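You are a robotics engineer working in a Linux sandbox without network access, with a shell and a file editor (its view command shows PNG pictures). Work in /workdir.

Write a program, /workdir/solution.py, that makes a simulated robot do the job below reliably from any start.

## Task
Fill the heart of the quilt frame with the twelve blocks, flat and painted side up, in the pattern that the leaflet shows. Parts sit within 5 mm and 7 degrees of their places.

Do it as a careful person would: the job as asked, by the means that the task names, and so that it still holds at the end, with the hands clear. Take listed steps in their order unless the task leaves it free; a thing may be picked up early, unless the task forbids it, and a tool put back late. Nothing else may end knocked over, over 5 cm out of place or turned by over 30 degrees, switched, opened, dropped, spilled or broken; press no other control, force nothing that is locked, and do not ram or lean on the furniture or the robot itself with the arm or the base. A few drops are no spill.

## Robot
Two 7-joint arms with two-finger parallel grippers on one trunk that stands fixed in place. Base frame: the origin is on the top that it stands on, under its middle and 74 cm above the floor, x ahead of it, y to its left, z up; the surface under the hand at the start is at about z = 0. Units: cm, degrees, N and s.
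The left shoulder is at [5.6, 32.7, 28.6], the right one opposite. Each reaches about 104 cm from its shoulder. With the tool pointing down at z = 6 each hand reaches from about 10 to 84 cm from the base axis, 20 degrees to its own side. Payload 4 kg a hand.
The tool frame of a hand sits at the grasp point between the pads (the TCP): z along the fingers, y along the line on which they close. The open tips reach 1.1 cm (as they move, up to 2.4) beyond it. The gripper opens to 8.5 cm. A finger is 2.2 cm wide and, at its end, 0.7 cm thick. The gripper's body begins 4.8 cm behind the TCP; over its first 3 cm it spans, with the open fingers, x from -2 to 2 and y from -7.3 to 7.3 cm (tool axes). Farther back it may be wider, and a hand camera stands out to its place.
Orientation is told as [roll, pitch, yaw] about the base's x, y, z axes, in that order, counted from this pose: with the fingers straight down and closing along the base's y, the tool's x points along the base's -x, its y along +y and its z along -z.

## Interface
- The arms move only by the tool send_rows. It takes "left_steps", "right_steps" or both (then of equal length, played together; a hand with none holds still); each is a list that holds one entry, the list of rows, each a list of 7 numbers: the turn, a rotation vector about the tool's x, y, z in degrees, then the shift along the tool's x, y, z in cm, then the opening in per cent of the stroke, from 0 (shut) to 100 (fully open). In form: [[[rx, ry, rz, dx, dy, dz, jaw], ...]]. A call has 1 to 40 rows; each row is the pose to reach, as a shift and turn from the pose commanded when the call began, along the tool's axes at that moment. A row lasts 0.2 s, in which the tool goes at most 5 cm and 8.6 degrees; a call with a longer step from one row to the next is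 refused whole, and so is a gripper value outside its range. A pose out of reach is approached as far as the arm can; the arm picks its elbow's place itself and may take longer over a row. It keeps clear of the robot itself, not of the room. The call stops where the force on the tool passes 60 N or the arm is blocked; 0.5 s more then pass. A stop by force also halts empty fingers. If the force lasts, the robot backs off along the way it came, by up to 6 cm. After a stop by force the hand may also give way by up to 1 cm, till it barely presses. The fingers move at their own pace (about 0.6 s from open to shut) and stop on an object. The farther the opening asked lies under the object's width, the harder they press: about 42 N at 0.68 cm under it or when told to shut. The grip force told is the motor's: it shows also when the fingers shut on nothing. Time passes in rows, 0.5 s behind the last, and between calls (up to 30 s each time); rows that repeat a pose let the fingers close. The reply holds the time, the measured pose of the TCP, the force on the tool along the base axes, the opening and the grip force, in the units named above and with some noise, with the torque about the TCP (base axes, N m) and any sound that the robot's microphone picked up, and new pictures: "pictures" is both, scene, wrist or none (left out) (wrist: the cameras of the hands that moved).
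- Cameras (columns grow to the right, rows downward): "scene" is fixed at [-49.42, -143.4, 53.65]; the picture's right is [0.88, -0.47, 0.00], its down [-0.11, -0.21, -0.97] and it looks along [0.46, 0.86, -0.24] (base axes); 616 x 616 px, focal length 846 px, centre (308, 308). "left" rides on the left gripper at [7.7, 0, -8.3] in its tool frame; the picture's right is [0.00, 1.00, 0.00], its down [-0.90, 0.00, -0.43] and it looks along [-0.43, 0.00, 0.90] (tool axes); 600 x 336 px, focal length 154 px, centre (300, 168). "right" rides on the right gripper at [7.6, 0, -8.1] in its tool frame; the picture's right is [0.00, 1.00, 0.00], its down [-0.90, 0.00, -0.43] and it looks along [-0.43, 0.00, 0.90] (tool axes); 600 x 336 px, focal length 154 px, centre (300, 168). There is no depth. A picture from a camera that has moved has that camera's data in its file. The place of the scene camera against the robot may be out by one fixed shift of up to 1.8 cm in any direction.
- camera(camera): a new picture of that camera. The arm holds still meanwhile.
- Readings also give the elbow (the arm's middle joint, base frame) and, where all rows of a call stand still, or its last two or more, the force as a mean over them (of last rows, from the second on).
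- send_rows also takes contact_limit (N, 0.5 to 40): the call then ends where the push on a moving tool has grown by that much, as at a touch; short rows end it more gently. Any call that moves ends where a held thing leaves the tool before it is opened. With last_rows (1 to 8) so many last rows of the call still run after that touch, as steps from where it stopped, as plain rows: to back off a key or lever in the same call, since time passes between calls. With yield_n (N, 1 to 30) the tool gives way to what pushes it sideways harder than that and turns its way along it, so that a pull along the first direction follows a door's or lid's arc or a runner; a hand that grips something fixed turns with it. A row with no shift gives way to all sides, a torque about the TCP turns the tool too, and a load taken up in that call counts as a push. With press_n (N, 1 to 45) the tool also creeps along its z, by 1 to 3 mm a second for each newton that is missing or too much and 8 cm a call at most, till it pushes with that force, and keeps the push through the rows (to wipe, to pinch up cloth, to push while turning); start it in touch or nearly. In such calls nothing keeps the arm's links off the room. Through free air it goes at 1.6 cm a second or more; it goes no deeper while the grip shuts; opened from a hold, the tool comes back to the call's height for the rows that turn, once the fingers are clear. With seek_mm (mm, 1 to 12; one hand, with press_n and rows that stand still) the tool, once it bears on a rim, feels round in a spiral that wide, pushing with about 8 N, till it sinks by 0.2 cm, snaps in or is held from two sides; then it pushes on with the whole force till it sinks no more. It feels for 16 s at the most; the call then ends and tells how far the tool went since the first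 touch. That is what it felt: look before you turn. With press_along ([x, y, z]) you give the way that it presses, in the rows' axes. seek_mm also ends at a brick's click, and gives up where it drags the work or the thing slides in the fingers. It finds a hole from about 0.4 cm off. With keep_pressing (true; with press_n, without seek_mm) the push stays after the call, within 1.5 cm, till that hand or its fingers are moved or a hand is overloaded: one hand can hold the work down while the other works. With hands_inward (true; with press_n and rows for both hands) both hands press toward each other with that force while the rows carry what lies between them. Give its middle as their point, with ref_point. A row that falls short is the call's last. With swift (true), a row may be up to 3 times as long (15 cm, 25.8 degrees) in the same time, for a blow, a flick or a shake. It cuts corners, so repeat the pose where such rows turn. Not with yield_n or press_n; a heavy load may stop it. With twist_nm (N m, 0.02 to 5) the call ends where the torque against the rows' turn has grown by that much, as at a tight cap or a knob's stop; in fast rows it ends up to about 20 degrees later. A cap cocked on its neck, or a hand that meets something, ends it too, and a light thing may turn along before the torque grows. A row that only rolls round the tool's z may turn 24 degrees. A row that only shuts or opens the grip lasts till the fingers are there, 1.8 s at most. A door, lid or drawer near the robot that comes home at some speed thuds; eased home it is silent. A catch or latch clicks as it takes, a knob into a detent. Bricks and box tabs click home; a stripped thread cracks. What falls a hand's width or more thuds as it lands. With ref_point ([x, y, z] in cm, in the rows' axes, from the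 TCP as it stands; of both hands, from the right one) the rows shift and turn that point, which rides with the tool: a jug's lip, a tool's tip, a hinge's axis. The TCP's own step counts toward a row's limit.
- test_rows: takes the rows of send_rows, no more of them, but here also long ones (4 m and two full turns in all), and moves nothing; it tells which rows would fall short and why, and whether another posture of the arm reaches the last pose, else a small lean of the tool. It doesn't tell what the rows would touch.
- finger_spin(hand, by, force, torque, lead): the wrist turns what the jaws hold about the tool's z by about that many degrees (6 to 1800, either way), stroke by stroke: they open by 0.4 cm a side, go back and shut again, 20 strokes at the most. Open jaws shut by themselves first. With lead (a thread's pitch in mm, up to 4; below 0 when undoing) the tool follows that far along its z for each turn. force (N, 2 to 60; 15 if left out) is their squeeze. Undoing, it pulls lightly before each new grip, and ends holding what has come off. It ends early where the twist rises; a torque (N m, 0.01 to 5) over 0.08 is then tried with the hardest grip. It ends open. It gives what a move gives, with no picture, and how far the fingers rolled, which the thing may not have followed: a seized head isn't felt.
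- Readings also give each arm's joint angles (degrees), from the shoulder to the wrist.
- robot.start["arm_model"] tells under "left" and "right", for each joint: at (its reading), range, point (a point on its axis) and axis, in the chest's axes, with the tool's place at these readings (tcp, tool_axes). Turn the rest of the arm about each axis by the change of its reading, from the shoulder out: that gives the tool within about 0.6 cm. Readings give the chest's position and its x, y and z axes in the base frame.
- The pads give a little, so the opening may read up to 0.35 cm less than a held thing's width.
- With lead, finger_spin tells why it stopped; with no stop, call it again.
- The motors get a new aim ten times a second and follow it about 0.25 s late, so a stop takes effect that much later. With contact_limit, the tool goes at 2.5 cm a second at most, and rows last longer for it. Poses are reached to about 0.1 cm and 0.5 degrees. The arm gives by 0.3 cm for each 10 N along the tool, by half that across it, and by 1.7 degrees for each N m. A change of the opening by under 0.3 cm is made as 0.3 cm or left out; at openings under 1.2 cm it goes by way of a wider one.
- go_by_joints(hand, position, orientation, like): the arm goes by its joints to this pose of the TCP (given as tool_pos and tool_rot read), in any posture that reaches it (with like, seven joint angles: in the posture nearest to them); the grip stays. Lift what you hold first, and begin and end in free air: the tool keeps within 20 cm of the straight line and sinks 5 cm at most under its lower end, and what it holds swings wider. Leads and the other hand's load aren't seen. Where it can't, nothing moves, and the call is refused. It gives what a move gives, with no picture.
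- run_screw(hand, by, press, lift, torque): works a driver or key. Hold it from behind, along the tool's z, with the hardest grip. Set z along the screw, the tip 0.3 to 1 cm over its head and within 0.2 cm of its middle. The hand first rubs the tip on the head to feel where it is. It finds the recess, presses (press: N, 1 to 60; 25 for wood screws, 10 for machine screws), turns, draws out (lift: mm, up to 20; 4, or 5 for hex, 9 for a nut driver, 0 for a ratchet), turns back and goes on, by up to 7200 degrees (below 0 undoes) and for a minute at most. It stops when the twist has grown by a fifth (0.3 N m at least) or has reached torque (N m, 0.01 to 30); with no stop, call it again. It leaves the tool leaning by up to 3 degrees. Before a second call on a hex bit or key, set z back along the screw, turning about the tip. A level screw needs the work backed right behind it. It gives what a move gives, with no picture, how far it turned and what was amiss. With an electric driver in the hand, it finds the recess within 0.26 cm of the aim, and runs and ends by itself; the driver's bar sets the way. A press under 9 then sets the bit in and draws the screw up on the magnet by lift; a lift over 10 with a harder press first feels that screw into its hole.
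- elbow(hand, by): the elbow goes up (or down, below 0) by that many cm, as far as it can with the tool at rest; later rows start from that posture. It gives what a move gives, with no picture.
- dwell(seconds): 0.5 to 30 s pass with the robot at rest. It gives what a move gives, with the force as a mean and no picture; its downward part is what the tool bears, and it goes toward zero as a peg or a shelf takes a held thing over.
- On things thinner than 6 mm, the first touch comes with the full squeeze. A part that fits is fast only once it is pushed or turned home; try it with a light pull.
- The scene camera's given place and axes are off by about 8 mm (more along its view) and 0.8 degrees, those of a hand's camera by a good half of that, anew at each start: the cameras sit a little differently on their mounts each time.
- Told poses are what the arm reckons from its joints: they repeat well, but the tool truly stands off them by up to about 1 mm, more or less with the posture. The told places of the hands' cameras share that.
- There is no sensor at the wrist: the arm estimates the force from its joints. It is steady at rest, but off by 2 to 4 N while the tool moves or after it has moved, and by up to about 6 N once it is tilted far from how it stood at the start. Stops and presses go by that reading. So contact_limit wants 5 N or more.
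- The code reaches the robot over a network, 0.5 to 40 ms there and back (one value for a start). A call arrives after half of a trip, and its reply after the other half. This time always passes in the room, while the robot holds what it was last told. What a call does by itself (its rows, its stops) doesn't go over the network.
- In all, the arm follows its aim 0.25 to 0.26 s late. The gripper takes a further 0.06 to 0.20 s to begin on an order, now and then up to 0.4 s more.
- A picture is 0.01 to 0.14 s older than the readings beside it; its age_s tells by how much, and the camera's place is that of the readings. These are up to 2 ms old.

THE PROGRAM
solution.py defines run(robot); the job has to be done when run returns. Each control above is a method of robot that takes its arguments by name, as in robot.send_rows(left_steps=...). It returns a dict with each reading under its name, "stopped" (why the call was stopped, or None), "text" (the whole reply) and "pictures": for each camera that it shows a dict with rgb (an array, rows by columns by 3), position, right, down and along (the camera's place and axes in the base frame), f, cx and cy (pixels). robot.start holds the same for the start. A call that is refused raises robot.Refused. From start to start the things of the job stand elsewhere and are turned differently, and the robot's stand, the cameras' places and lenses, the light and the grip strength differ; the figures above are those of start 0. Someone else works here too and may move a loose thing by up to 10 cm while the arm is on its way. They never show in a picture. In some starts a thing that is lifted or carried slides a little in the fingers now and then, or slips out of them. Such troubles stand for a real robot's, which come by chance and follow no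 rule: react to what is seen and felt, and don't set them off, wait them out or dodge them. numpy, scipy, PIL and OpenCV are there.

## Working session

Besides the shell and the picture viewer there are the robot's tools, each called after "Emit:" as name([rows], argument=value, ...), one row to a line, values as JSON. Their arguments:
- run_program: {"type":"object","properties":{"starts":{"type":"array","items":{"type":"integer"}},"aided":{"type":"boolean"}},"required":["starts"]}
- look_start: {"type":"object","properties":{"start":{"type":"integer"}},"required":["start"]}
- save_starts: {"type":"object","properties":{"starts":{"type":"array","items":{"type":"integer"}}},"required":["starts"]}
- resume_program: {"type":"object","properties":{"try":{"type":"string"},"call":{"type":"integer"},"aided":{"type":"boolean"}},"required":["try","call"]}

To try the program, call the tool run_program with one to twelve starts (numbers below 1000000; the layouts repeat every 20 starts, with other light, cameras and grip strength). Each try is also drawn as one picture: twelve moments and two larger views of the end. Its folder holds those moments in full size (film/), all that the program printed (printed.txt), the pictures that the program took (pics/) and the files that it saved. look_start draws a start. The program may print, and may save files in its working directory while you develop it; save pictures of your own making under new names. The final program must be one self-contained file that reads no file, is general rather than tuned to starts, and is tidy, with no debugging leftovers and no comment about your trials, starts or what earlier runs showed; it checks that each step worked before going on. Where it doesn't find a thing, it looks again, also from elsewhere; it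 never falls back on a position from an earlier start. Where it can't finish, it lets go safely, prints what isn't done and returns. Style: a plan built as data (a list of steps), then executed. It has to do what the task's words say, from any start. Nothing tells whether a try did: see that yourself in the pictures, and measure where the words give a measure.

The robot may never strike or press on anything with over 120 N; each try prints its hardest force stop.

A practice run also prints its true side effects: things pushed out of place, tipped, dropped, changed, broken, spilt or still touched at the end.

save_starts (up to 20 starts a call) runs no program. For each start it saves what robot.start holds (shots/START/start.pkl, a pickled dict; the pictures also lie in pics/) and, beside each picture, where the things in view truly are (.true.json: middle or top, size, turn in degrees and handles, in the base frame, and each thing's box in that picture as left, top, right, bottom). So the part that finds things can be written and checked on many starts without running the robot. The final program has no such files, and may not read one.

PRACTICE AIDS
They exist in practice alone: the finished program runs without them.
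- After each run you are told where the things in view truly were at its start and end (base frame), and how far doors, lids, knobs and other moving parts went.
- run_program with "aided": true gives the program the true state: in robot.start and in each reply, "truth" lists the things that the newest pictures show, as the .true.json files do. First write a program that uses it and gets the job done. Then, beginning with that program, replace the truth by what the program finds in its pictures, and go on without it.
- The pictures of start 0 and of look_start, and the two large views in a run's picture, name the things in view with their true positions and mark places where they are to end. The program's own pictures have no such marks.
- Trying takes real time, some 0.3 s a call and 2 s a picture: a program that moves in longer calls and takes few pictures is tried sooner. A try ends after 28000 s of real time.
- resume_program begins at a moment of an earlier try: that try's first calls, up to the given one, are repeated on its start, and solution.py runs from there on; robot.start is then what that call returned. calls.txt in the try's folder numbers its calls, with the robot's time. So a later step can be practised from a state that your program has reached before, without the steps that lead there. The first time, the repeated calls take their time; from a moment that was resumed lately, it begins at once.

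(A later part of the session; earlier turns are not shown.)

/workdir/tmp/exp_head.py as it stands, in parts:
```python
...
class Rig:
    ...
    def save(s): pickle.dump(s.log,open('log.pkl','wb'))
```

Emit:
run_program(starts=[120,121,122,123,124,125,126,127,128,129])

```text
start 120: the program ran to its end; ended at 813 s after 408 calls; force stops 0; side effects: none; picture: runs/037_start120/film.png
truly, at the start (base frame, cm): quilt frame middle [36.8, 2.9, 1.8], turned -88.0 degrees; pink long wedge block middle [40.2, -15.9, 0.9], turned 13.0 degrees; pink long wedge block middle [34.0, 22.7, 0.9], turned 159.0 degrees; teal wide slant block middle [52.4, 36.6, 0.9], turned 41.0 degrees; teal wide slant block middle [26.5, -18.8, 0.9], turned -70.0 degrees; red short wedge block middle [37.1, -23.8, 0.9], turned -27.0 degrees; red short wedge block middle [29.7, 34.6, 0.9], turned -95.0 degrees; pink slim slant block middle [55.4, -27.1, 0.9], turned -117.0 degrees; pink slim slant block middle [33.0, 45.0, 0.9], turned 167.0 degrees; red square block middle [15.7, 27.3, 0.9], turned 93.0 degrees; white square block middle [17.5, -33.8, 0.9], turned -64.0 degrees; white square block middle [20.0, 36.5, 0.9], turned -176.0 degrees; red square block middle [39.5, -38.6, 0.9], turned 79.0 degrees; leaflet middle [63.2, 5.5, 13.3], turned -90.0 degrees
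truly, at the end (base frame, cm): quilt frame middle [36.8, 2.9, 1.8], turned -88.0 degrees; pink long wedge block middle [34.4, -0.7, 3.5], turned -43.0 degrees; pink long wedge block middle [34.2, 6.5, 3.5], turned -133.0 degrees; teal wide slant block middle [40.1, 7.6, 3.5], turned -43.0 degrees; teal wide slant block middle [40.4, -1.7, 3.5], turned 47.0 degrees; red short wedge block middle [41.1, 11.2, 3.5], turned -43.0 degrees; red short wedge block middle [41.7, -5.2, 3.5], turned -133.0 degrees; pink slim slant block middle [43.9, 7.0, 3.5], turned -88.0 degrees; pink slim slant block middle [44.1, -0.5, 3.5], turned 92.0 degrees; red square block middle [40.2, 3.0, 3.5], turned 137.0 degrees; white square block middle [37.7, 5.3, 3.5], turned -133.0 degrees; white square block middle [37.9, 0.5, 3.5], turned 47.0 degrees; red square block middle [35.5, 2.8, 3.5], turned 137.0 degrees; white arrow shaft middle [35.8, -54.0, 1.2], turned 0.0 degrees; white arrow feather middle [40.0, -45.1, 0.5], turned 8.0 degrees; brown arrow head middle [28.9, -46.3, 0.5], turned -15.0 degrees
All twelve blocks lie in the heart.

start 121: the program ran to its end; ended at 745 s after 399 calls; force stops 0; side effects: none; picture: runs/037_start121/film.png
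truly, at the start (base frame, cm): quilt frame middle [39.6, 3.0, 1.8], turned 92.0 degrees; pink long wedge block middle [36.7, -14.7, 0.9], turned 17.0 degrees; pink long wedge block middle [43.5, 25.8, 0.9], turned 6.0 degrees; teal wide slant block middle [34.3, 35.7, 0.9], turned 3.0 degrees; teal wide slant block middle [18.0, -36.6, 0.9], turned -10.0 degrees; red short wedge block middle [36.9, -31.5, 0.9], turned -86.0 degrees; red short wedge block middle [25.3, 25.8, 0.9], turned -157.0 degrees; pink slim slant block middle [23.7, -15.8, 0.9], turned 84.0 degrees; pink slim slant block middle [51.0, 35.2, 0.9], turned 166.0 degrees; red square block middle [8.6, 23.5, 0.9], turned 176.0 degrees; white square block middle [30.0, -23.9, 0.9], turned -135.0 degrees; white square block middle [58.5, 38.9, 0.9], turned -79.0 degrees; red square block middle [42.8, -23.4, 0.9], turned -157.0 degrees; leaflet middle [62.9, 3.6, 13.3], turned -91.0 degrees
truly, at the end (base frame, cm): quilt frame middle [39.6, 3.0, 1.8], turned 92.0 degrees; pink long wedge block middle [42.2, -0.4, 3.5], turned 47.0 degrees; pink long wedge block middle [41.9, 6.8, 3.5], turned 137.0 degrees; teal wide slant block middle [36.3, -1.7, 3.5], turned 137.0 degrees; teal wide slant block middle [36.0, 7.6, 3.5], turned -133.0 degrees; red short wedge block middle [35.3, -5.3, 3.5], turned 137.0 degrees; red short wedge block middle [34.6, 11.2, 3.5], turned 48.0 degrees; pink slim slant block middle [32.6, -0.8, 3.5], turned 91.0 degrees; pink slim slant block middle [32.4, 6.2, 3.5], turned 93.0 degrees; red square block middle [36.2, 2.9, 3.5], turned 47.0 degrees; white square block middle [38.4, 5.4, 3.5], turned -133.0 degrees; white square block middle [38.6, 0.7, 3.5], turned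 -133.0 degrees; red square block middle [40.9, 3.1, 3.5], turned -133.0 degrees; white arrow shaft middle [35.8, -54.0, 1.2], turned 0.0 degrees; white arrow feather middle [40.0, -45.1, 0.5], turned 8.0 degrees; brown arrow head middle [28.9, -46.3, 0.5], turned -15.0 degrees
Setback: the pink long wedge block has left the fingers.
All twelve blocks lie in the heart.

start 122: the program ran to its end; ended at 855 s after 429 calls; force stops 0; side effects: none; picture: runs/037_start122/film.png
truly, at the start (base frame, cm): quilt frame middle [24.6, 2.3, 1.8], turned 79.0 degrees; pink long wedge block middle [41.9, -24.7, 0.9], turned 90.0 degrees; pink long wedge block middle [41.8, 24.1, 0.9], turned 144.0 degrees; teal wide slant block middle [45.9, 42.1, 0.9], turned -112.0 degrees; teal wide slant block middle [16.0, -36.9, 0.9], turned 92.0 degrees; red short wedge block middle [32.8, -34.3, 0.9], turned 171.0 degrees; red short wedge block middle [25.6, 25.4, 0.9], turned 76.0 degrees; pink slim slant block middle [31.7, -18.7, 0.9], turned 24.0 degrees; pink slim slant block middle [56.4, 34.6, 0.9], turned 22.0 degrees; red square block middle [17.1, 35.1, 0.9], turned 112.0 degrees; white square block middle [49.3, -18.5, 0.9], turned 29.0 degrees; white square block middle [25.0, 35.4, 0.9], turned -98.0 degrees; red square block middle [33.0, -27.4, 0.9], turned -65.0 degrees; leaflet middle [61.6, 7.9, 13.3], turned -89.0 degrees
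truly, at the end (base frame, cm): quilt frame middle [24.6, 2.3, 1.8], turned 79.0 degrees; pink long wedge block middle [27.8, 5.4, 3.5], turned 124.0 degrees; pink long wedge block middle [26.4, -1.7, 3.5], turned 34.0 degrees; teal wide slant block middle [20.4, -1.6, 3.5], turned -56.0 degrees; teal wide slant block middle [22.1, 7.4, 3.5], turned -146.0 degrees; red short wedge block middle [18.5, -5.0, 3.5], turned 124.0 degrees; red short wedge block middle [21.8, 11.3, 3.5], turned 34.0 degrees; pink slim slant block middle [17.1, 0.0, 3.5], turned 78.0 degrees; pink slim slant block middle [18.3, 7.2, 3.5], turned -102.0 degrees; red square block middle [21.4, 2.9, 3.5], turned -56.0 degrees; white square block middle [24.1, 4.8, 3.5], turned 124.0 degrees; white square block middle [23.2, 0.2, 3.5], turned 34.0 degrees; red square block middle [26.0, 2.0, 3.5], turned -56.0 degrees; white arrow shaft middle [35.8, -54.0, 1.2], turned 0.0 degrees; white arrow feather middle [40.0, -45.1, 0.5], turned 8.0 degrees; brown arrow head middle [28.9, -46.3, 0.5], turned -15.0 degrees
All twelve blocks lie in the heart.

start 123: the program ran to its end; ended at 777 s after 396 calls; force stops 0; side effects: none; picture: runs/037_start123/film.png
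truly, at the start (base frame, cm): quilt frame middle [34.8, 5.6, 1.8], turned -100.0 degrees; pink long wedge block middle [41.3, -18.1, 0.9], turned 75.0 degrees; pink long wedge block middle [40.7, 23.7, 0.9], turned 176.0 degrees; teal wide slant block middle [41.8, 40.6, 0.9], turned 22.0 degrees; teal wide slant block middle [27.1, -16.0, 0.9], turned 176.0 degrees; red short wedge block middle [49.7, -26.3, 0.9], turned -41.0 degrees; red short wedge block middle [26.2, 28.9, 0.9], turned -124.0 degrees; pink slim slant block middle [22.3, -30.6, 0.9], turned -16.0 degrees; pink slim slant block middle [39.7, 32.3, 0.9], turned -93.0 degrees; red square block middle [14.6, 21.2, 0.9], turned 47.0 degrees; white square block middle [39.7, -34.5, 0.9], turned 74.0 degrees; white square block middle [17.0, 42.7, 0.9], turned -111.0 degrees; red square block middle [21.2, -22.7, 0.9], turned -34.0 degrees; leaflet middle [61.7, 1.9, 13.3], turned -92.0 degrees
truly, at the end (base frame, cm): quilt frame middle [34.8, 5.6, 1.8], turned -100.0 degrees; pink long wedge block middle [31.7, 2.5, 3.5], turned -54.0 degrees; pink long wedge block middle [32.9, 9.6, 3.5], turned -145.0 degrees; teal wide slant block middle [39.0, 9.6, 3.5], turned -55.0 degrees; teal wide slant block middle [37.4, 0.6, 3.5], turned -145.0 degrees; red short wedge block middle [40.8, 13.0, 3.5], turned -55.0 degrees; red short wedge block middle [37.9, -3.2, 3.5], turned -145.0 degrees; pink slim slant block middle [42.3, 8.0, 3.5], turned 81.0 degrees; pink slim slant block middle [41.2, 0.8, 3.5], turned -101.0 degrees; red square block middle [33.5, 5.9, 3.5], turned 35.0 degrees; white square block middle [35.4, 3.2, 3.5], turned 125.0 degrees; white square block middle [36.2, 7.9,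 3.5], turned 125.0 degrees; red square block middle [38.1, 5.1, 3.5], turned 35.0 degrees; white arrow shaft middle [35.8, -54.0, 1.2], turned 0.0 degrees; white arrow feather middle [40.0, -45.1, 0.5], turned 8.0 degrees; brown arrow head middle [28.9, -46.3, 0.5], turned -15.0 degrees
All twelve blocks lie in the heart.

start 124: the program ran to its end; ended at 749 s after 391 calls; force stops 0; side effects: none; picture: runs/037_start124/film.png
truly, at the start (base frame, cm): quilt frame middle [39.0, 7.2, 1.8], turned -90.0 degrees; pink long wedge block middle [34.3, -31.1, 0.9], turned 104.0 degrees; pink long wedge block middle [39.2, 25.1, 0.9], turned 3.0 degrees; teal wide slant block middle [51.7, 34.1, 0.9], turned 175.0 degrees; teal wide slant block middle [15.5, -4.8, 0.9], turned -157.0 degrees; red short wedge block middle [19.6, -25.3, 0.9], turned -24.0 degrees; red short wedge block middle [46.8, 44.2, 0.9], turned 91.0 degrees; pink slim slant block middle [56.1, -21.8, 0.9], turned 119.0 degrees; pink slim slant block middle [25.2, 34.5, 0.9], turned 78.0 degrees; red square block middle [15.2, 24.9, 0.9], turned 42.0 degrees; white square block middle [32.8, -12.0, 0.9], turned -36.0 degrees; white square block middle [36.8, 41.2, 0.9], turned 141.0 degrees; red square block middle [50.9, -32.3, 0.9], turned 113.0 degrees; leaflet middle [63.2, 5.5, 13.3], turned -90.0 degrees
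truly, at the end (base frame, cm): quilt frame middle [39.0, 7.2, 1.8], turned -90.0 degrees; pink long wedge block middle [36.6, 10.8, 3.5], turned -135.0 degrees; pink long wedge block middle [36.5, 3.6, 3.5], turned -45.0 degrees; teal wide slant block middle [42.5, 11.9, 3.5], turned 135.0 degrees; teal wide slant block middle [42.4, 2.4, 3.5], turned -135.0 degrees; red short wedge block middle [43.7, 15.5, 3.5], turned -45.0 degrees; red short wedge block middle [43.7, -1.0, 3.5], turned -135.0 degrees; red square block middle [42.5, 7.1, 3.5], turned 45.0 degrees; white square block middle [40.1, 4.8, 3.5], turned -45.0 degrees; white square block middle [40.1, 9.5, 3.5], turned 45.0 degrees; red square block middle [37.8, 7.2, 3.5], turned 135.0 degrees; white arrow shaft middle [35.8, -54.0, 1.2], turned 0.0 degrees; white arrow feather middle [40.0, -45.1, 0.5], turned 8.0 degrees; brown arrow head middle [28.9, -46.3, 0.5], turned -15.0 degrees; round sign middle [35.8, -71.5, 2.1], turned -90.0 degrees; leaflet middle [63.2, -71.5, 13.3], turned -90.0 degrees
Setback: a block in the frame lies amiss.
All twelve blocks lie in the heart.

start 125: the program ran to its end; ended at 857 s after 439 calls; force stops 0; side effects: none; picture: runs/037_start125/film.png
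truly, at the start (base frame, cm): quilt frame middle [27.5, 30.5, 1.8], turned -92.0 degrees; pink long wedge block middle [36.8, 8.2, 0.9], turned -85.0 degrees; pink long wedge block middle [32.5, 48.6, 0.9], turned -174.0 degrees; teal wide slant block middle [34.2, 61.4, 0.9], turned 96.0 degrees; teal wide slant block middle [21.7, 8.8, 0.9], turned -176.0 degrees; red short wedge block middle [37.9, -7.5, 0.9], turned 12.0 degrees; red short wedge block middle [4.7, 65.4, 0.9], turned -124.0 degrees; pink slim slant block middle [24.7, -3.7, 0.9], turned -106.0 degrees; pink slim slant block middle [42.6, 58.2, 0.9], turned -158.0 degrees; red square block middle [17.5, 54.8, 0.9], turned -97.0 degrees; white square block middle [42.7, 0.2, 0.9], turned -81.0 degrees; white square block middle [24.0, 63.9, 0.9], turned -146.0 degrees; red square block middle [25.8, -14.4, 0.9], turned -101.0 degrees; white arrow feather middle [35.0, -20.1, 0.5], turned 8.0 degrees; leaflet middle [56.6, 28.7, 13.3], turned -93.0 degrees; brown arrow head middle [23.9, -21.3, 0.5], turned -15.0 degrees
truly, at the end (base frame, cm): quilt frame middle [27.5, 30.5, 1.8], turned -92.0 degrees; pink long wedge block middle [24.9, 27.0, 3.5], turned -47.0 degrees; pink long wedge block middle [25.2, 34.2, 3.5], turned -137.0 degrees; teal wide slant block middle [31.2, 35.1, 3.5], turned 133.0 degrees; teal wide slant block middle [30.8, 25.7, 3.5], turned -137.0 degrees; red short wedge block middle [32.5, 38.6, 3.5], turned -47.0 degrees; red short wedge block middle [32.1, 22.1, 3.5], turned -136.0 degrees; pink slim slant block middle [34.7, 33.9, 3.5], turned -94.0 degrees; pink slim slant block middle [34.5, 26.7, 3.5], turned 88.0 degrees; red square block middle [31.0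, 30.4, 3.5], turned -137.0 degrees; white square block middle [28.5, 28.1, 3.5], turned -47.0 degrees; white square block middle [28.7, 32.9, 3.5], turned 43.0 degrees; red square block middle [26.3, 30.5, 3.5], turned 43.0 degrees; leaflet middle [56.6, 28.7, 13.3], turned -93.0 degrees; round sign middle [30.8, -46.5, 2.1], turned -90.0 degrees; brown arrow shaft middle [30.8, -64.0, 1.2], turned 0.0 degrees
Setback: the pink long wedge block has left the fingers.
Setback: the pink long wedge block has left the fingers.
Setback: the red short wedge block has left the fingers.
All twelve blocks lie in the heart.

start 126: the program ran to its end; ended at 797 s after 388 calls; force stops 0; side effects: none; picture: runs/037_start126/film.png
truly, at the start (base frame, cm): quilt frame middle [33.3, 10.3, 1.8], turned -86.0 degrees; pink long wedge block middle [34.0, -16.4, 0.9], turned 161.0 degrees; pink long wedge block middle [43.7, 28.5, 0.9], turned -11.0 degrees; teal wide slant block middle [48.5, 38.4, 0.9], turned -75.0 degrees; teal wide slant block middle [52.0, -23.5, 0.9], turned -118.0 degrees; red short wedge block middle [32.6, -33.1, 0.9], turned 98.0 degrees; red short wedge block middle [21.4, 28.4, 0.9], turned -91.0 degrees; pink slim slant block middle [39.4, -31.0, 0.9], turned -109.0 degrees; pink slim slant block middle [25.6, 42.6, 0.9], turned 68.0 degrees; red square block middle [33.0, 32.5, 0.9], turned -166.0 degrees; white square block middle [20.3, -15.7, 0.9], turned 179.0 degrees; white square block middle [37.3, 41.6, 0.9], turned 167.0 degrees; red square block middle [44.3, -13.4, 0.9], turned -175.0 degrees; leaflet middle [63.2, 5.5, 13.3], turned -90.0 degrees
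truly, at the end (base frame, cm): quilt frame middle [33.3, 10.3, 1.8], turned -86.0 degrees; pink long wedge block middle [31.2, 6.4, 3.5], turned -41.0 degrees; pink long wedge block middle [30.5, 13.7, 3.5], turned -131.0 degrees; teal wide slant block middle [36.4, 15.3, 3.5], turned -40.0 degrees; teal wide slant block middle [37.1, 6.0, 3.5], turned 49.0 degrees; red short wedge block middle [37.3, 18.9, 3.5], turned -41.0 degrees; red short wedge block middle [38.8, 2.4, 3.5], turned -131.0 degrees; pink slim slant block middle [40.1, 14.4, 3.5], turned -85.0 degrees; pink slim slant block middle [40.6, 7.3, 3.5], turned -86.0 degrees; red square block middle [36.7, 10.6, 3.5], turned 139.0 degrees; white square block middle [34.5, 8.1, 3.5], turned -131.0 degrees; white square block middle [34.1, 12.8, 3.5], turned 50.0 degrees; red square block middle [32.0, 10.3, 3.5], turned -130.0 degrees; white arrow shaft middle [35.8, -54.0, 1.2], turned 0.0 degrees; white arrow feather middle [40.0, -45.1, 0.5], turned 8.0 degrees; brown arrow head middle [28.9, -46.3, 0.5], turned -15.0 degrees
All twelve blocks lie in the heart.

start 127: the program ran to its end; ended at 684 s after 361 calls; force stops 0; side effects: none; picture: runs/037_start127/film.png
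truly, at the start (base frame, cm): quilt frame middle [16.0, 55.8, 1.8], turned -177.0 degrees; pink long wedge block middle [53.8, 11.9, 0.9], turned -100.0 degrees; pink long wedge block middle [43.1, 56.8, 0.9], turned 173.0 degrees; teal wide slant block middle [59.8, 79.3, 0.9], turned 5.0 degrees; teal wide slant block middle [41.0, 12.7, 0.9], turned 71.0 degrees; red short wedge block middle [31.0, 3.4, 0.9], turned -87.0 degrees; red short wedge block middle [44.9, 41.4, 0.9], turned 88.0 degrees; pink slim slant block middle [24.8, 24.6, 0.9], turned -11.0 degrees; pink slim slant block middle [16.7, 73.5, 0.9], turned 50.0 degrees; red square block middle [34.5, 67.0, 0.9], turned 7.0 degrees; white square block middle [32.3, 22.7, 0.9], turned -85.0 degrees; white square block middle [31.8, 75.0, 0.9], turned -5.0 degrees; red square block middle [38.6, 29.9, 0.9], turned 104.0 degrees; leaflet middle [62.7, 44.9, 13.3], turned -90.0 degrees; white arrow feather middle [40.0, -5.1, 0.5], turned 8.0 degrees; brown arrow head middle [28.9, -6.3, 0.5], turned -15.0 degrees
truly, at the end (base frame, cm): quilt frame middle [16.0, 55.8, 1.8], turned -177.0 degrees; pink long wedge block middle [19.6, 58.4, 3.5], turned 138.0 degrees; pink long wedge block middle [12.3, 58.1, 3.5], turned -132.0 degrees; teal wide slant block middle [20.9, 52.6, 3.5], turned -132.0 degrees; teal wide slant block middle [11.6, 52.1, 3.5], turned 138.0 degrees; red short wedge block middle [24.7, 51.4, 3.5], turned -132.0 degrees; red short wedge block middle [8.0, 50.6, 3.5], turned 137.0 degrees; pink slim slant block middle [20.1, 48.8, 3.5], turned 3.0 degrees; pink slim slant block middle [12.8, 48.5, 3.5], turned -177.0 degrees; red square block middle [16.0, 57.1, 3.5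], turned 138.0 degrees; white square block middle [18.5, 54.9, 3.5], turned -42.0 degrees; white square block middle [13.8, 54.6, 3.5], turned 138.0 degrees; red square block middle [16.3, 52.4, 3.5], turned -132.0 degrees; brown arrow shaft middle [35.8, -49.0, 1.2], turned 0.0 degrees; round sign middle [35.8, -31.5, 2.1], turned -90.0 degrees; leaflet middle [63.2, -31.5, 13.3], turned -90.0 degrees
All twelve blocks lie in the heart.

start 128: the program ran to its end; ended at 726 s after 380 calls; force stops 0; side effects: none; picture: runs/037_start128/film.png
truly, at the start (base frame, cm): quilt frame middle [30.7, 14.2, 1.8], turned -98.0 degrees; pink long wedge block middle [34.5, -21.6, 0.9], turned -90.0 degrees; pink long wedge block middle [41.7, 31.6, 0.9], turned 179.0 degrees; teal wide slant block middle [48.7, 51.6, 0.9], turned 142.0 degrees; teal wide slant block middle [26.5, -6.1, 0.9], turned -55.0 degrees; red short wedge block middle [44.6, -18.1, 0.9], turned -153.0 degrees; red short wedge block middle [32.9, 42.3, 0.9], turned 160.0 degrees; pink slim slant block middle [24.0, -26.4, 0.9], turned -13.0 degrees; pink slim slant block middle [17.6, 32.9, 0.9], turned 74.0 degrees; red square block middle [54.8, 34.6, 0.9], turned 161.0 degrees; white square block middle [38.9, -10.9, 0.9], turned 48.0 degrees; white square block middle [43.5, 42.2, 0.9], turned 139.0 degrees; red square block middle [10.0, -15.3, 0.9], turned -37.0 degrees; leaflet middle [61.2, 7.7, 13.3], turned -92.0 degrees
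truly, at the end (base frame, cm): quilt frame middle [30.7, 14.2, 1.8], turned -98.0 degrees; pink long wedge block middle [27.7, 10.9, 3.5], turned -53.0 degrees; pink long wedge block middle [28.7, 18.0, 3.5], turned -143.0 degrees; teal wide slant block middle [34.8, 18.2, 3.5], turned 127.0 degrees; teal wide slant block middle [33.4, 9.0, 3.5], turned 37.0 degrees; red short wedge block middle [36.4, 21.8, 3.5], turned -54.0 degrees; red short wedge block middle [34.2, 5.4, 3.5], turned -143.0 degrees; pink slim slant block middle [38.2, 16.8, 3.5], turned 81.0 degrees; pink slim slant block middle [37.2, 9.6, 3.5], turned 83.0 degrees; red square block middle [29.4, 14.3, 3.5], turned 127.0 degrees; white square block middle [31.4, 11.7, 3.5], turned 37.0 degrees; white square block middle [32.0, 16.3, 3.5], turned 37.0 degrees; red square block middle [34.0, 13.7, 3.5], turned 37.0 degrees; white arrow shaft middle [35.8, -44.0, 1.2], turned 0.0 degrees; round sign middle [35.8, -61.5, 2.1], turned -90.0 degrees; leaflet middle [63.2, -61.5, 13.3], turned -90.0 degrees
All twelve blocks lie in the heart.

start 129: the program ran to its end; ended at 755 s after 389 calls; force stops 0; side effects: none; picture: runs/037_start129/film.png
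truly, at the start (base frame, cm): quilt frame middle [37.5, 3.9, 1.8], turned -88.0 degrees; pink long wedge block middle [9.8, -16.4, 0.9], turned 50.0 degrees; pink long wedge block middle [35.0, 21.0, 0.9], turned -176.0 degrees; teal wide slant block middle [30.1, 39.9, 0.9], turned -77.0 degrees; teal wide slant block middle [27.0, -16.2, 0.9], turned -141.0 degrees; red short wedge block middle [56.6, -23.0, 0.9], turned -66.0 degrees; red short wedge block middle [18.2, 31.2, 0.9], turned -136.0 degrees; pink slim slant block middle [26.4, -30.4, 0.9], turned 143.0 degrees; pink slim slant block middle [58.7, 38.9, 0.9], turned 120.0 degrees; red square block middle [29.7, 28.6, 0.9], turned 58.0 degrees; white square block middle [41.0, -14.7, 0.9], turned 175.0 degrees; white square block middle [46.0, 33.6, 0.9], turned 177.0 degrees; red square block middle [47.4, -28.6, 0.9], turned -20.0 degrees; leaflet middle [61.2, 8.3, 13.3], turned -89.0 degrees
truly, at the end (base frame, cm): quilt frame middle [37.5, 3.9, 1.8], turned -88.0 degrees; pink long wedge block middle [35.2, 0.2, 3.5], turned -43.0 degrees; pink long wedge block middle [34.9, 7.4, 3.5], turned -132.0 degrees; teal wide slant block middle [40.7, 8.9, 3.5], turned 137.0 degrees; teal wide slant block middle [41.2, -0.8, 3.5], turned -133.0 degrees; red short wedge block middle [41.8, 12.5, 3.5], turned -43.0 degrees; red short wedge block middle [42.6, -4.1, 3.5], turned -133.0 degrees; pink slim slant block middle [44.3, 8.0, 3.5], turned -88.0 degrees; pink slim slant block middle [44.7, 0.7, 3.5], turned 92.0 degrees; red square block middle [41.0, 4.1, 3.5], turned 48.0 degrees; white square block middle [38.8, 1.7, 3.5], turned -132.0 degrees; white square block middle [38.5, 6.5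, 3.5], turned 138.0 degrees; red square block middle [36.3, 3.9, 3.5], turned 48.0 degrees; white arrow shaft middle [35.8, -54.0, 1.2], turned 0.0 degrees; white arrow feather middle [40.0, -45.1, 0.5], turned 8.0 degrees; brown arrow head middle [28.9, -46.3, 0.5], turned -15.0 degrees
All twelve blocks lie in the heart.
```

```bash
cd /workdir; md5sum solution.py; cat tmp/measure.py; ls runs/037_start124 runs/037_start124/film; ls runs/037_start124/pics | tail -n 8; cat runs/037_start124/printed.txt; tail -n 12 runs/037_start124/calls.txt | cut -c1-200
```

```text
c1de5cdeb1e9ddf92a30987c294b9a61  solution.py
import sys; sys.path.insert(0,'/workdir')
from solution import *
names=['pink long wedge']*2+['teal wide slant']*2+['red short wedge']*2+['pink slim slant']*2+['red square','white square','white square','red square']
for line in open(sys.argv[1]):
    s,*rest=line.strip().split('|'); (fx,fy,fa),*blocks=np.array(' '.join(rest).split(),float).reshape(13,3)
    frame=pose(fx,fy,yaw=fa); used=set(); worst=[]
    for n,(x,y,a) in zip(names,blocks):
        best=None
        for slot in SLOTS:
            if slot.kind.name!=n: continue
            o=slot.kind.outline; mid=np.r_[(o.min(0)+o.max(0))/2,0]
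            p=frame@slot.place; d=np.linalg.norm(carried(p,mid)[:2]-[x,y]); m=90 if 'square' in n else 180
            da=abs((numbers(p)[5]-a+m/2)%m-m/2)
            if best is None or d<best[0]: best=(d,da,slot)
        used.add(best[2]); worst.append(best[:2])
    print(s,len(used),'slots; worst %.1f mm, %.0f deg'%(np.max(worst,0)[0]*10,np.max(worst,0)[1]))
runs/037_start124:
calls.txt
film
film.png
pics
printed.txt
solution.py

runs/037_start124/film:
00_0s.png
01_36s.png
02_79s.png
03_102s.png
04_129s.png
05_190s.png
06_241s.png
07_336s.png
08_415s.png
09_513s.png
10_706s.png
11_749s.png
417_right.json
417_right.png
424_right.json
424_right.png
436_right.json
436_right.png
439_right.json
439_right.png
Setback: a block in the frame lies amiss.
All twelve blocks lie in the heart.
380 729.1 s send_rows
381 730.6 s send_rows
382 731.9 s send_rows
383 733.7 s send_rows
384 734.8 s send_rows
385 738.2 s send_rows
386 739.2 s send_rows
387 740.9 s send_rows
388 740.9 s camera
389 744.6 s go_by_joints
390 744.7 s camera
391 748.7 s go_by_joints
```

View /workdir/runs/037_start124/film.png

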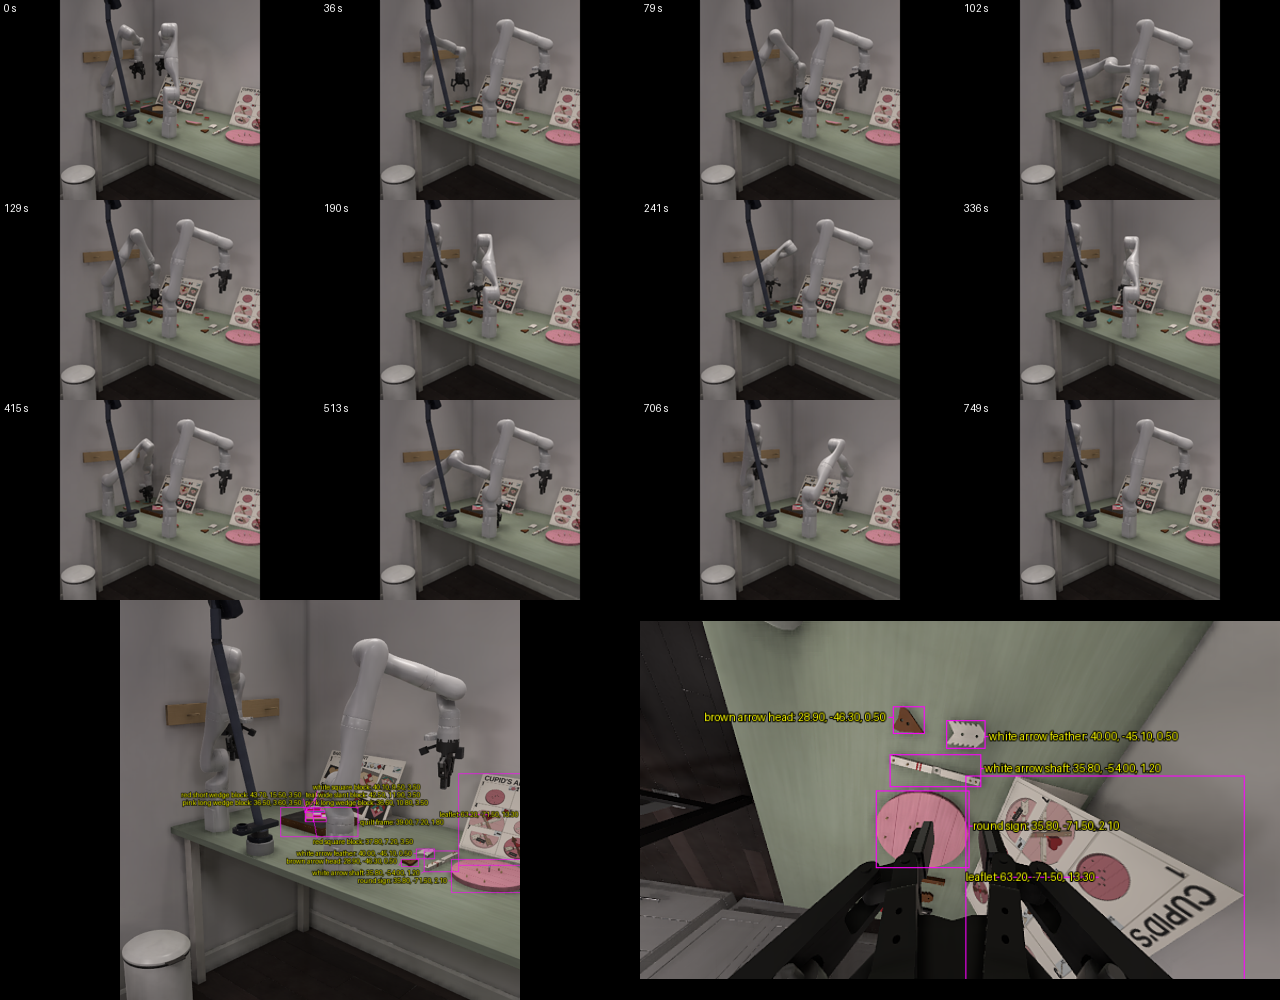

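```bash
cd /workdir; export OMP_NUM_THREADS=1 OPENBLAS_NUM_THREADS=1
cat > tmp/ends037.txt <<'EOF'
120|36.8 2.9 -88|34.4 -0.7 -43 34.2 6.5 -133 40.1 7.6 -43 40.4 -1.7 47 41.1 11.2 -43 41.7 -5.2 -133 43.9 7.0 -88 44.1 -0.5 92 40.2 3.0 137 37.7 5.3 -133 37.9 0.5 47 35.5 2.8 137
121|39.6 3.0 92|42.2 -0.4 47 41.9 6.8 137 36.3 -1.7 137 36.0 7.6 -133 35.3 -5.3 137 34.6 11.2 48 32.6 -0.8 91 32.4 6.2 93 36.2 2.9 47 38.4 5.4 -133 38.6 0.7 -133 40.9 3.1 -133
122|24.6 2.3 79|27.8 5.4 124 26.4 -1.7 34 20.4 -1.6 -56 22.1 7.4 -146 18.5 -5.0 124 21.8 11.3 34 17.1 0.0 78 18.3 7.2 -102 21.4 2.9 -56 24.1 4.8 124 23.2 0.2 34 26.0 2.0 -56
123|34.8 5.6 -100|31.7 2.5 -54 32.9 9.6 -145 39.0 9.6 -55 37.4 0.6 -145 40.8 13.0 -55 37.9 -3.2 -145 42.3 8.0 81 41.2 0.8 -101 33.5 5.9 35 35.4 3.2 125 36.2 7.9 125 38.1 5.1 35
125|27.5 30.5 -92|24.9 27.0 -47 25.2 34.2 -137 31.2 35.1 133 30.8 25.7 -137 32.5 38.6 -47 32.1 22.1 -136 34.7 33.9 -94 34.5 26.7 88 31.0 30.4 -137 28.5 28.1 -47 28.7 32.9 43 26.3 30.5 43
126|33.3 10.3 -86|31.2 6.4 -41 30.5 13.7 -131 36.4 15.3 -40 37.1 6.0 49 37.3 18.9 -41 38.8 2.4 -131 40.1 14.4 -85 40.6 7.3 -86 36.7 10.6 139 34.5 8.1 -131 34.1 12.8 50 32.0 10.3 -130
127|16.0 55.8 -177|19.6 58.4 138 12.3 58.1 -132 20.9 52.6 -132 11.6 52.1 138 24.7 51.4 -132 8.0 50.6 137 20.1 48.8 3 12.8 48.5 -177 16.0 57.1 138 18.5 54.9 -42 13.8 54.6 138 16.3 52.4 -132
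128|30.7 14.2 -98|27.7 10.9 -53 28.7 18.0 -143 34.8 18.2 127 33.4 9.0 37 36.4 21.8 -54 34.2 5.4 -143 38.2 16.8 81 37.2 9.6 83 29.4 14.3 127 31.4 11.7 37 32.0 16.3 37 34.0 13.7 37
129|37.5 3.9 -88|35.2 0.2 -43 34.9 7.4 -132 40.7 8.9 137 41.2 -0.8 -133 41.8 12.5 -43 42.6 -4.1 -133 44.3 8.0 -88 44.7 0.7 92 41.0 4.1 48 38.8 1.7 -132 38.5 6.5 138 36.3 3.9 48
EOF
python3 -B tmp/measure.py tmp/ends037.txt
python3 - <<'EOF'
from PIL import Image
import glob
ims=[Image.open(f).convert('RGB') for f in sorted(glob.glob('/workdir/runs/037_start124/pics/*.png'))[-2:]]
out=Image.new('RGB',(1200,1344))
for i,im in enumerate(ims): out.paste(im.resize((1200,672),Image.LANCZOS),(0,672*i))
out.save('/workdir/tmp/end124.png')
EOF
```

```text
120 12 slots; worst 3.3 mm, 0 deg
121 12 slots; worst 3.3 mm, 1 deg
122 12 slots; worst 3.7 mm, 1 deg
123 12 slots; worst 3.7 mm, 1 deg
125 12 slots; worst 1.8 mm, 2 deg
126 12 slots; worst 2.7 mm, 1 deg
127 12 slots; worst 2.5 mm, 1 deg
128 12 slots; worst 2.9 mm, 1 deg
129 12 slots; worst 3.7 mm, 1 deg
```

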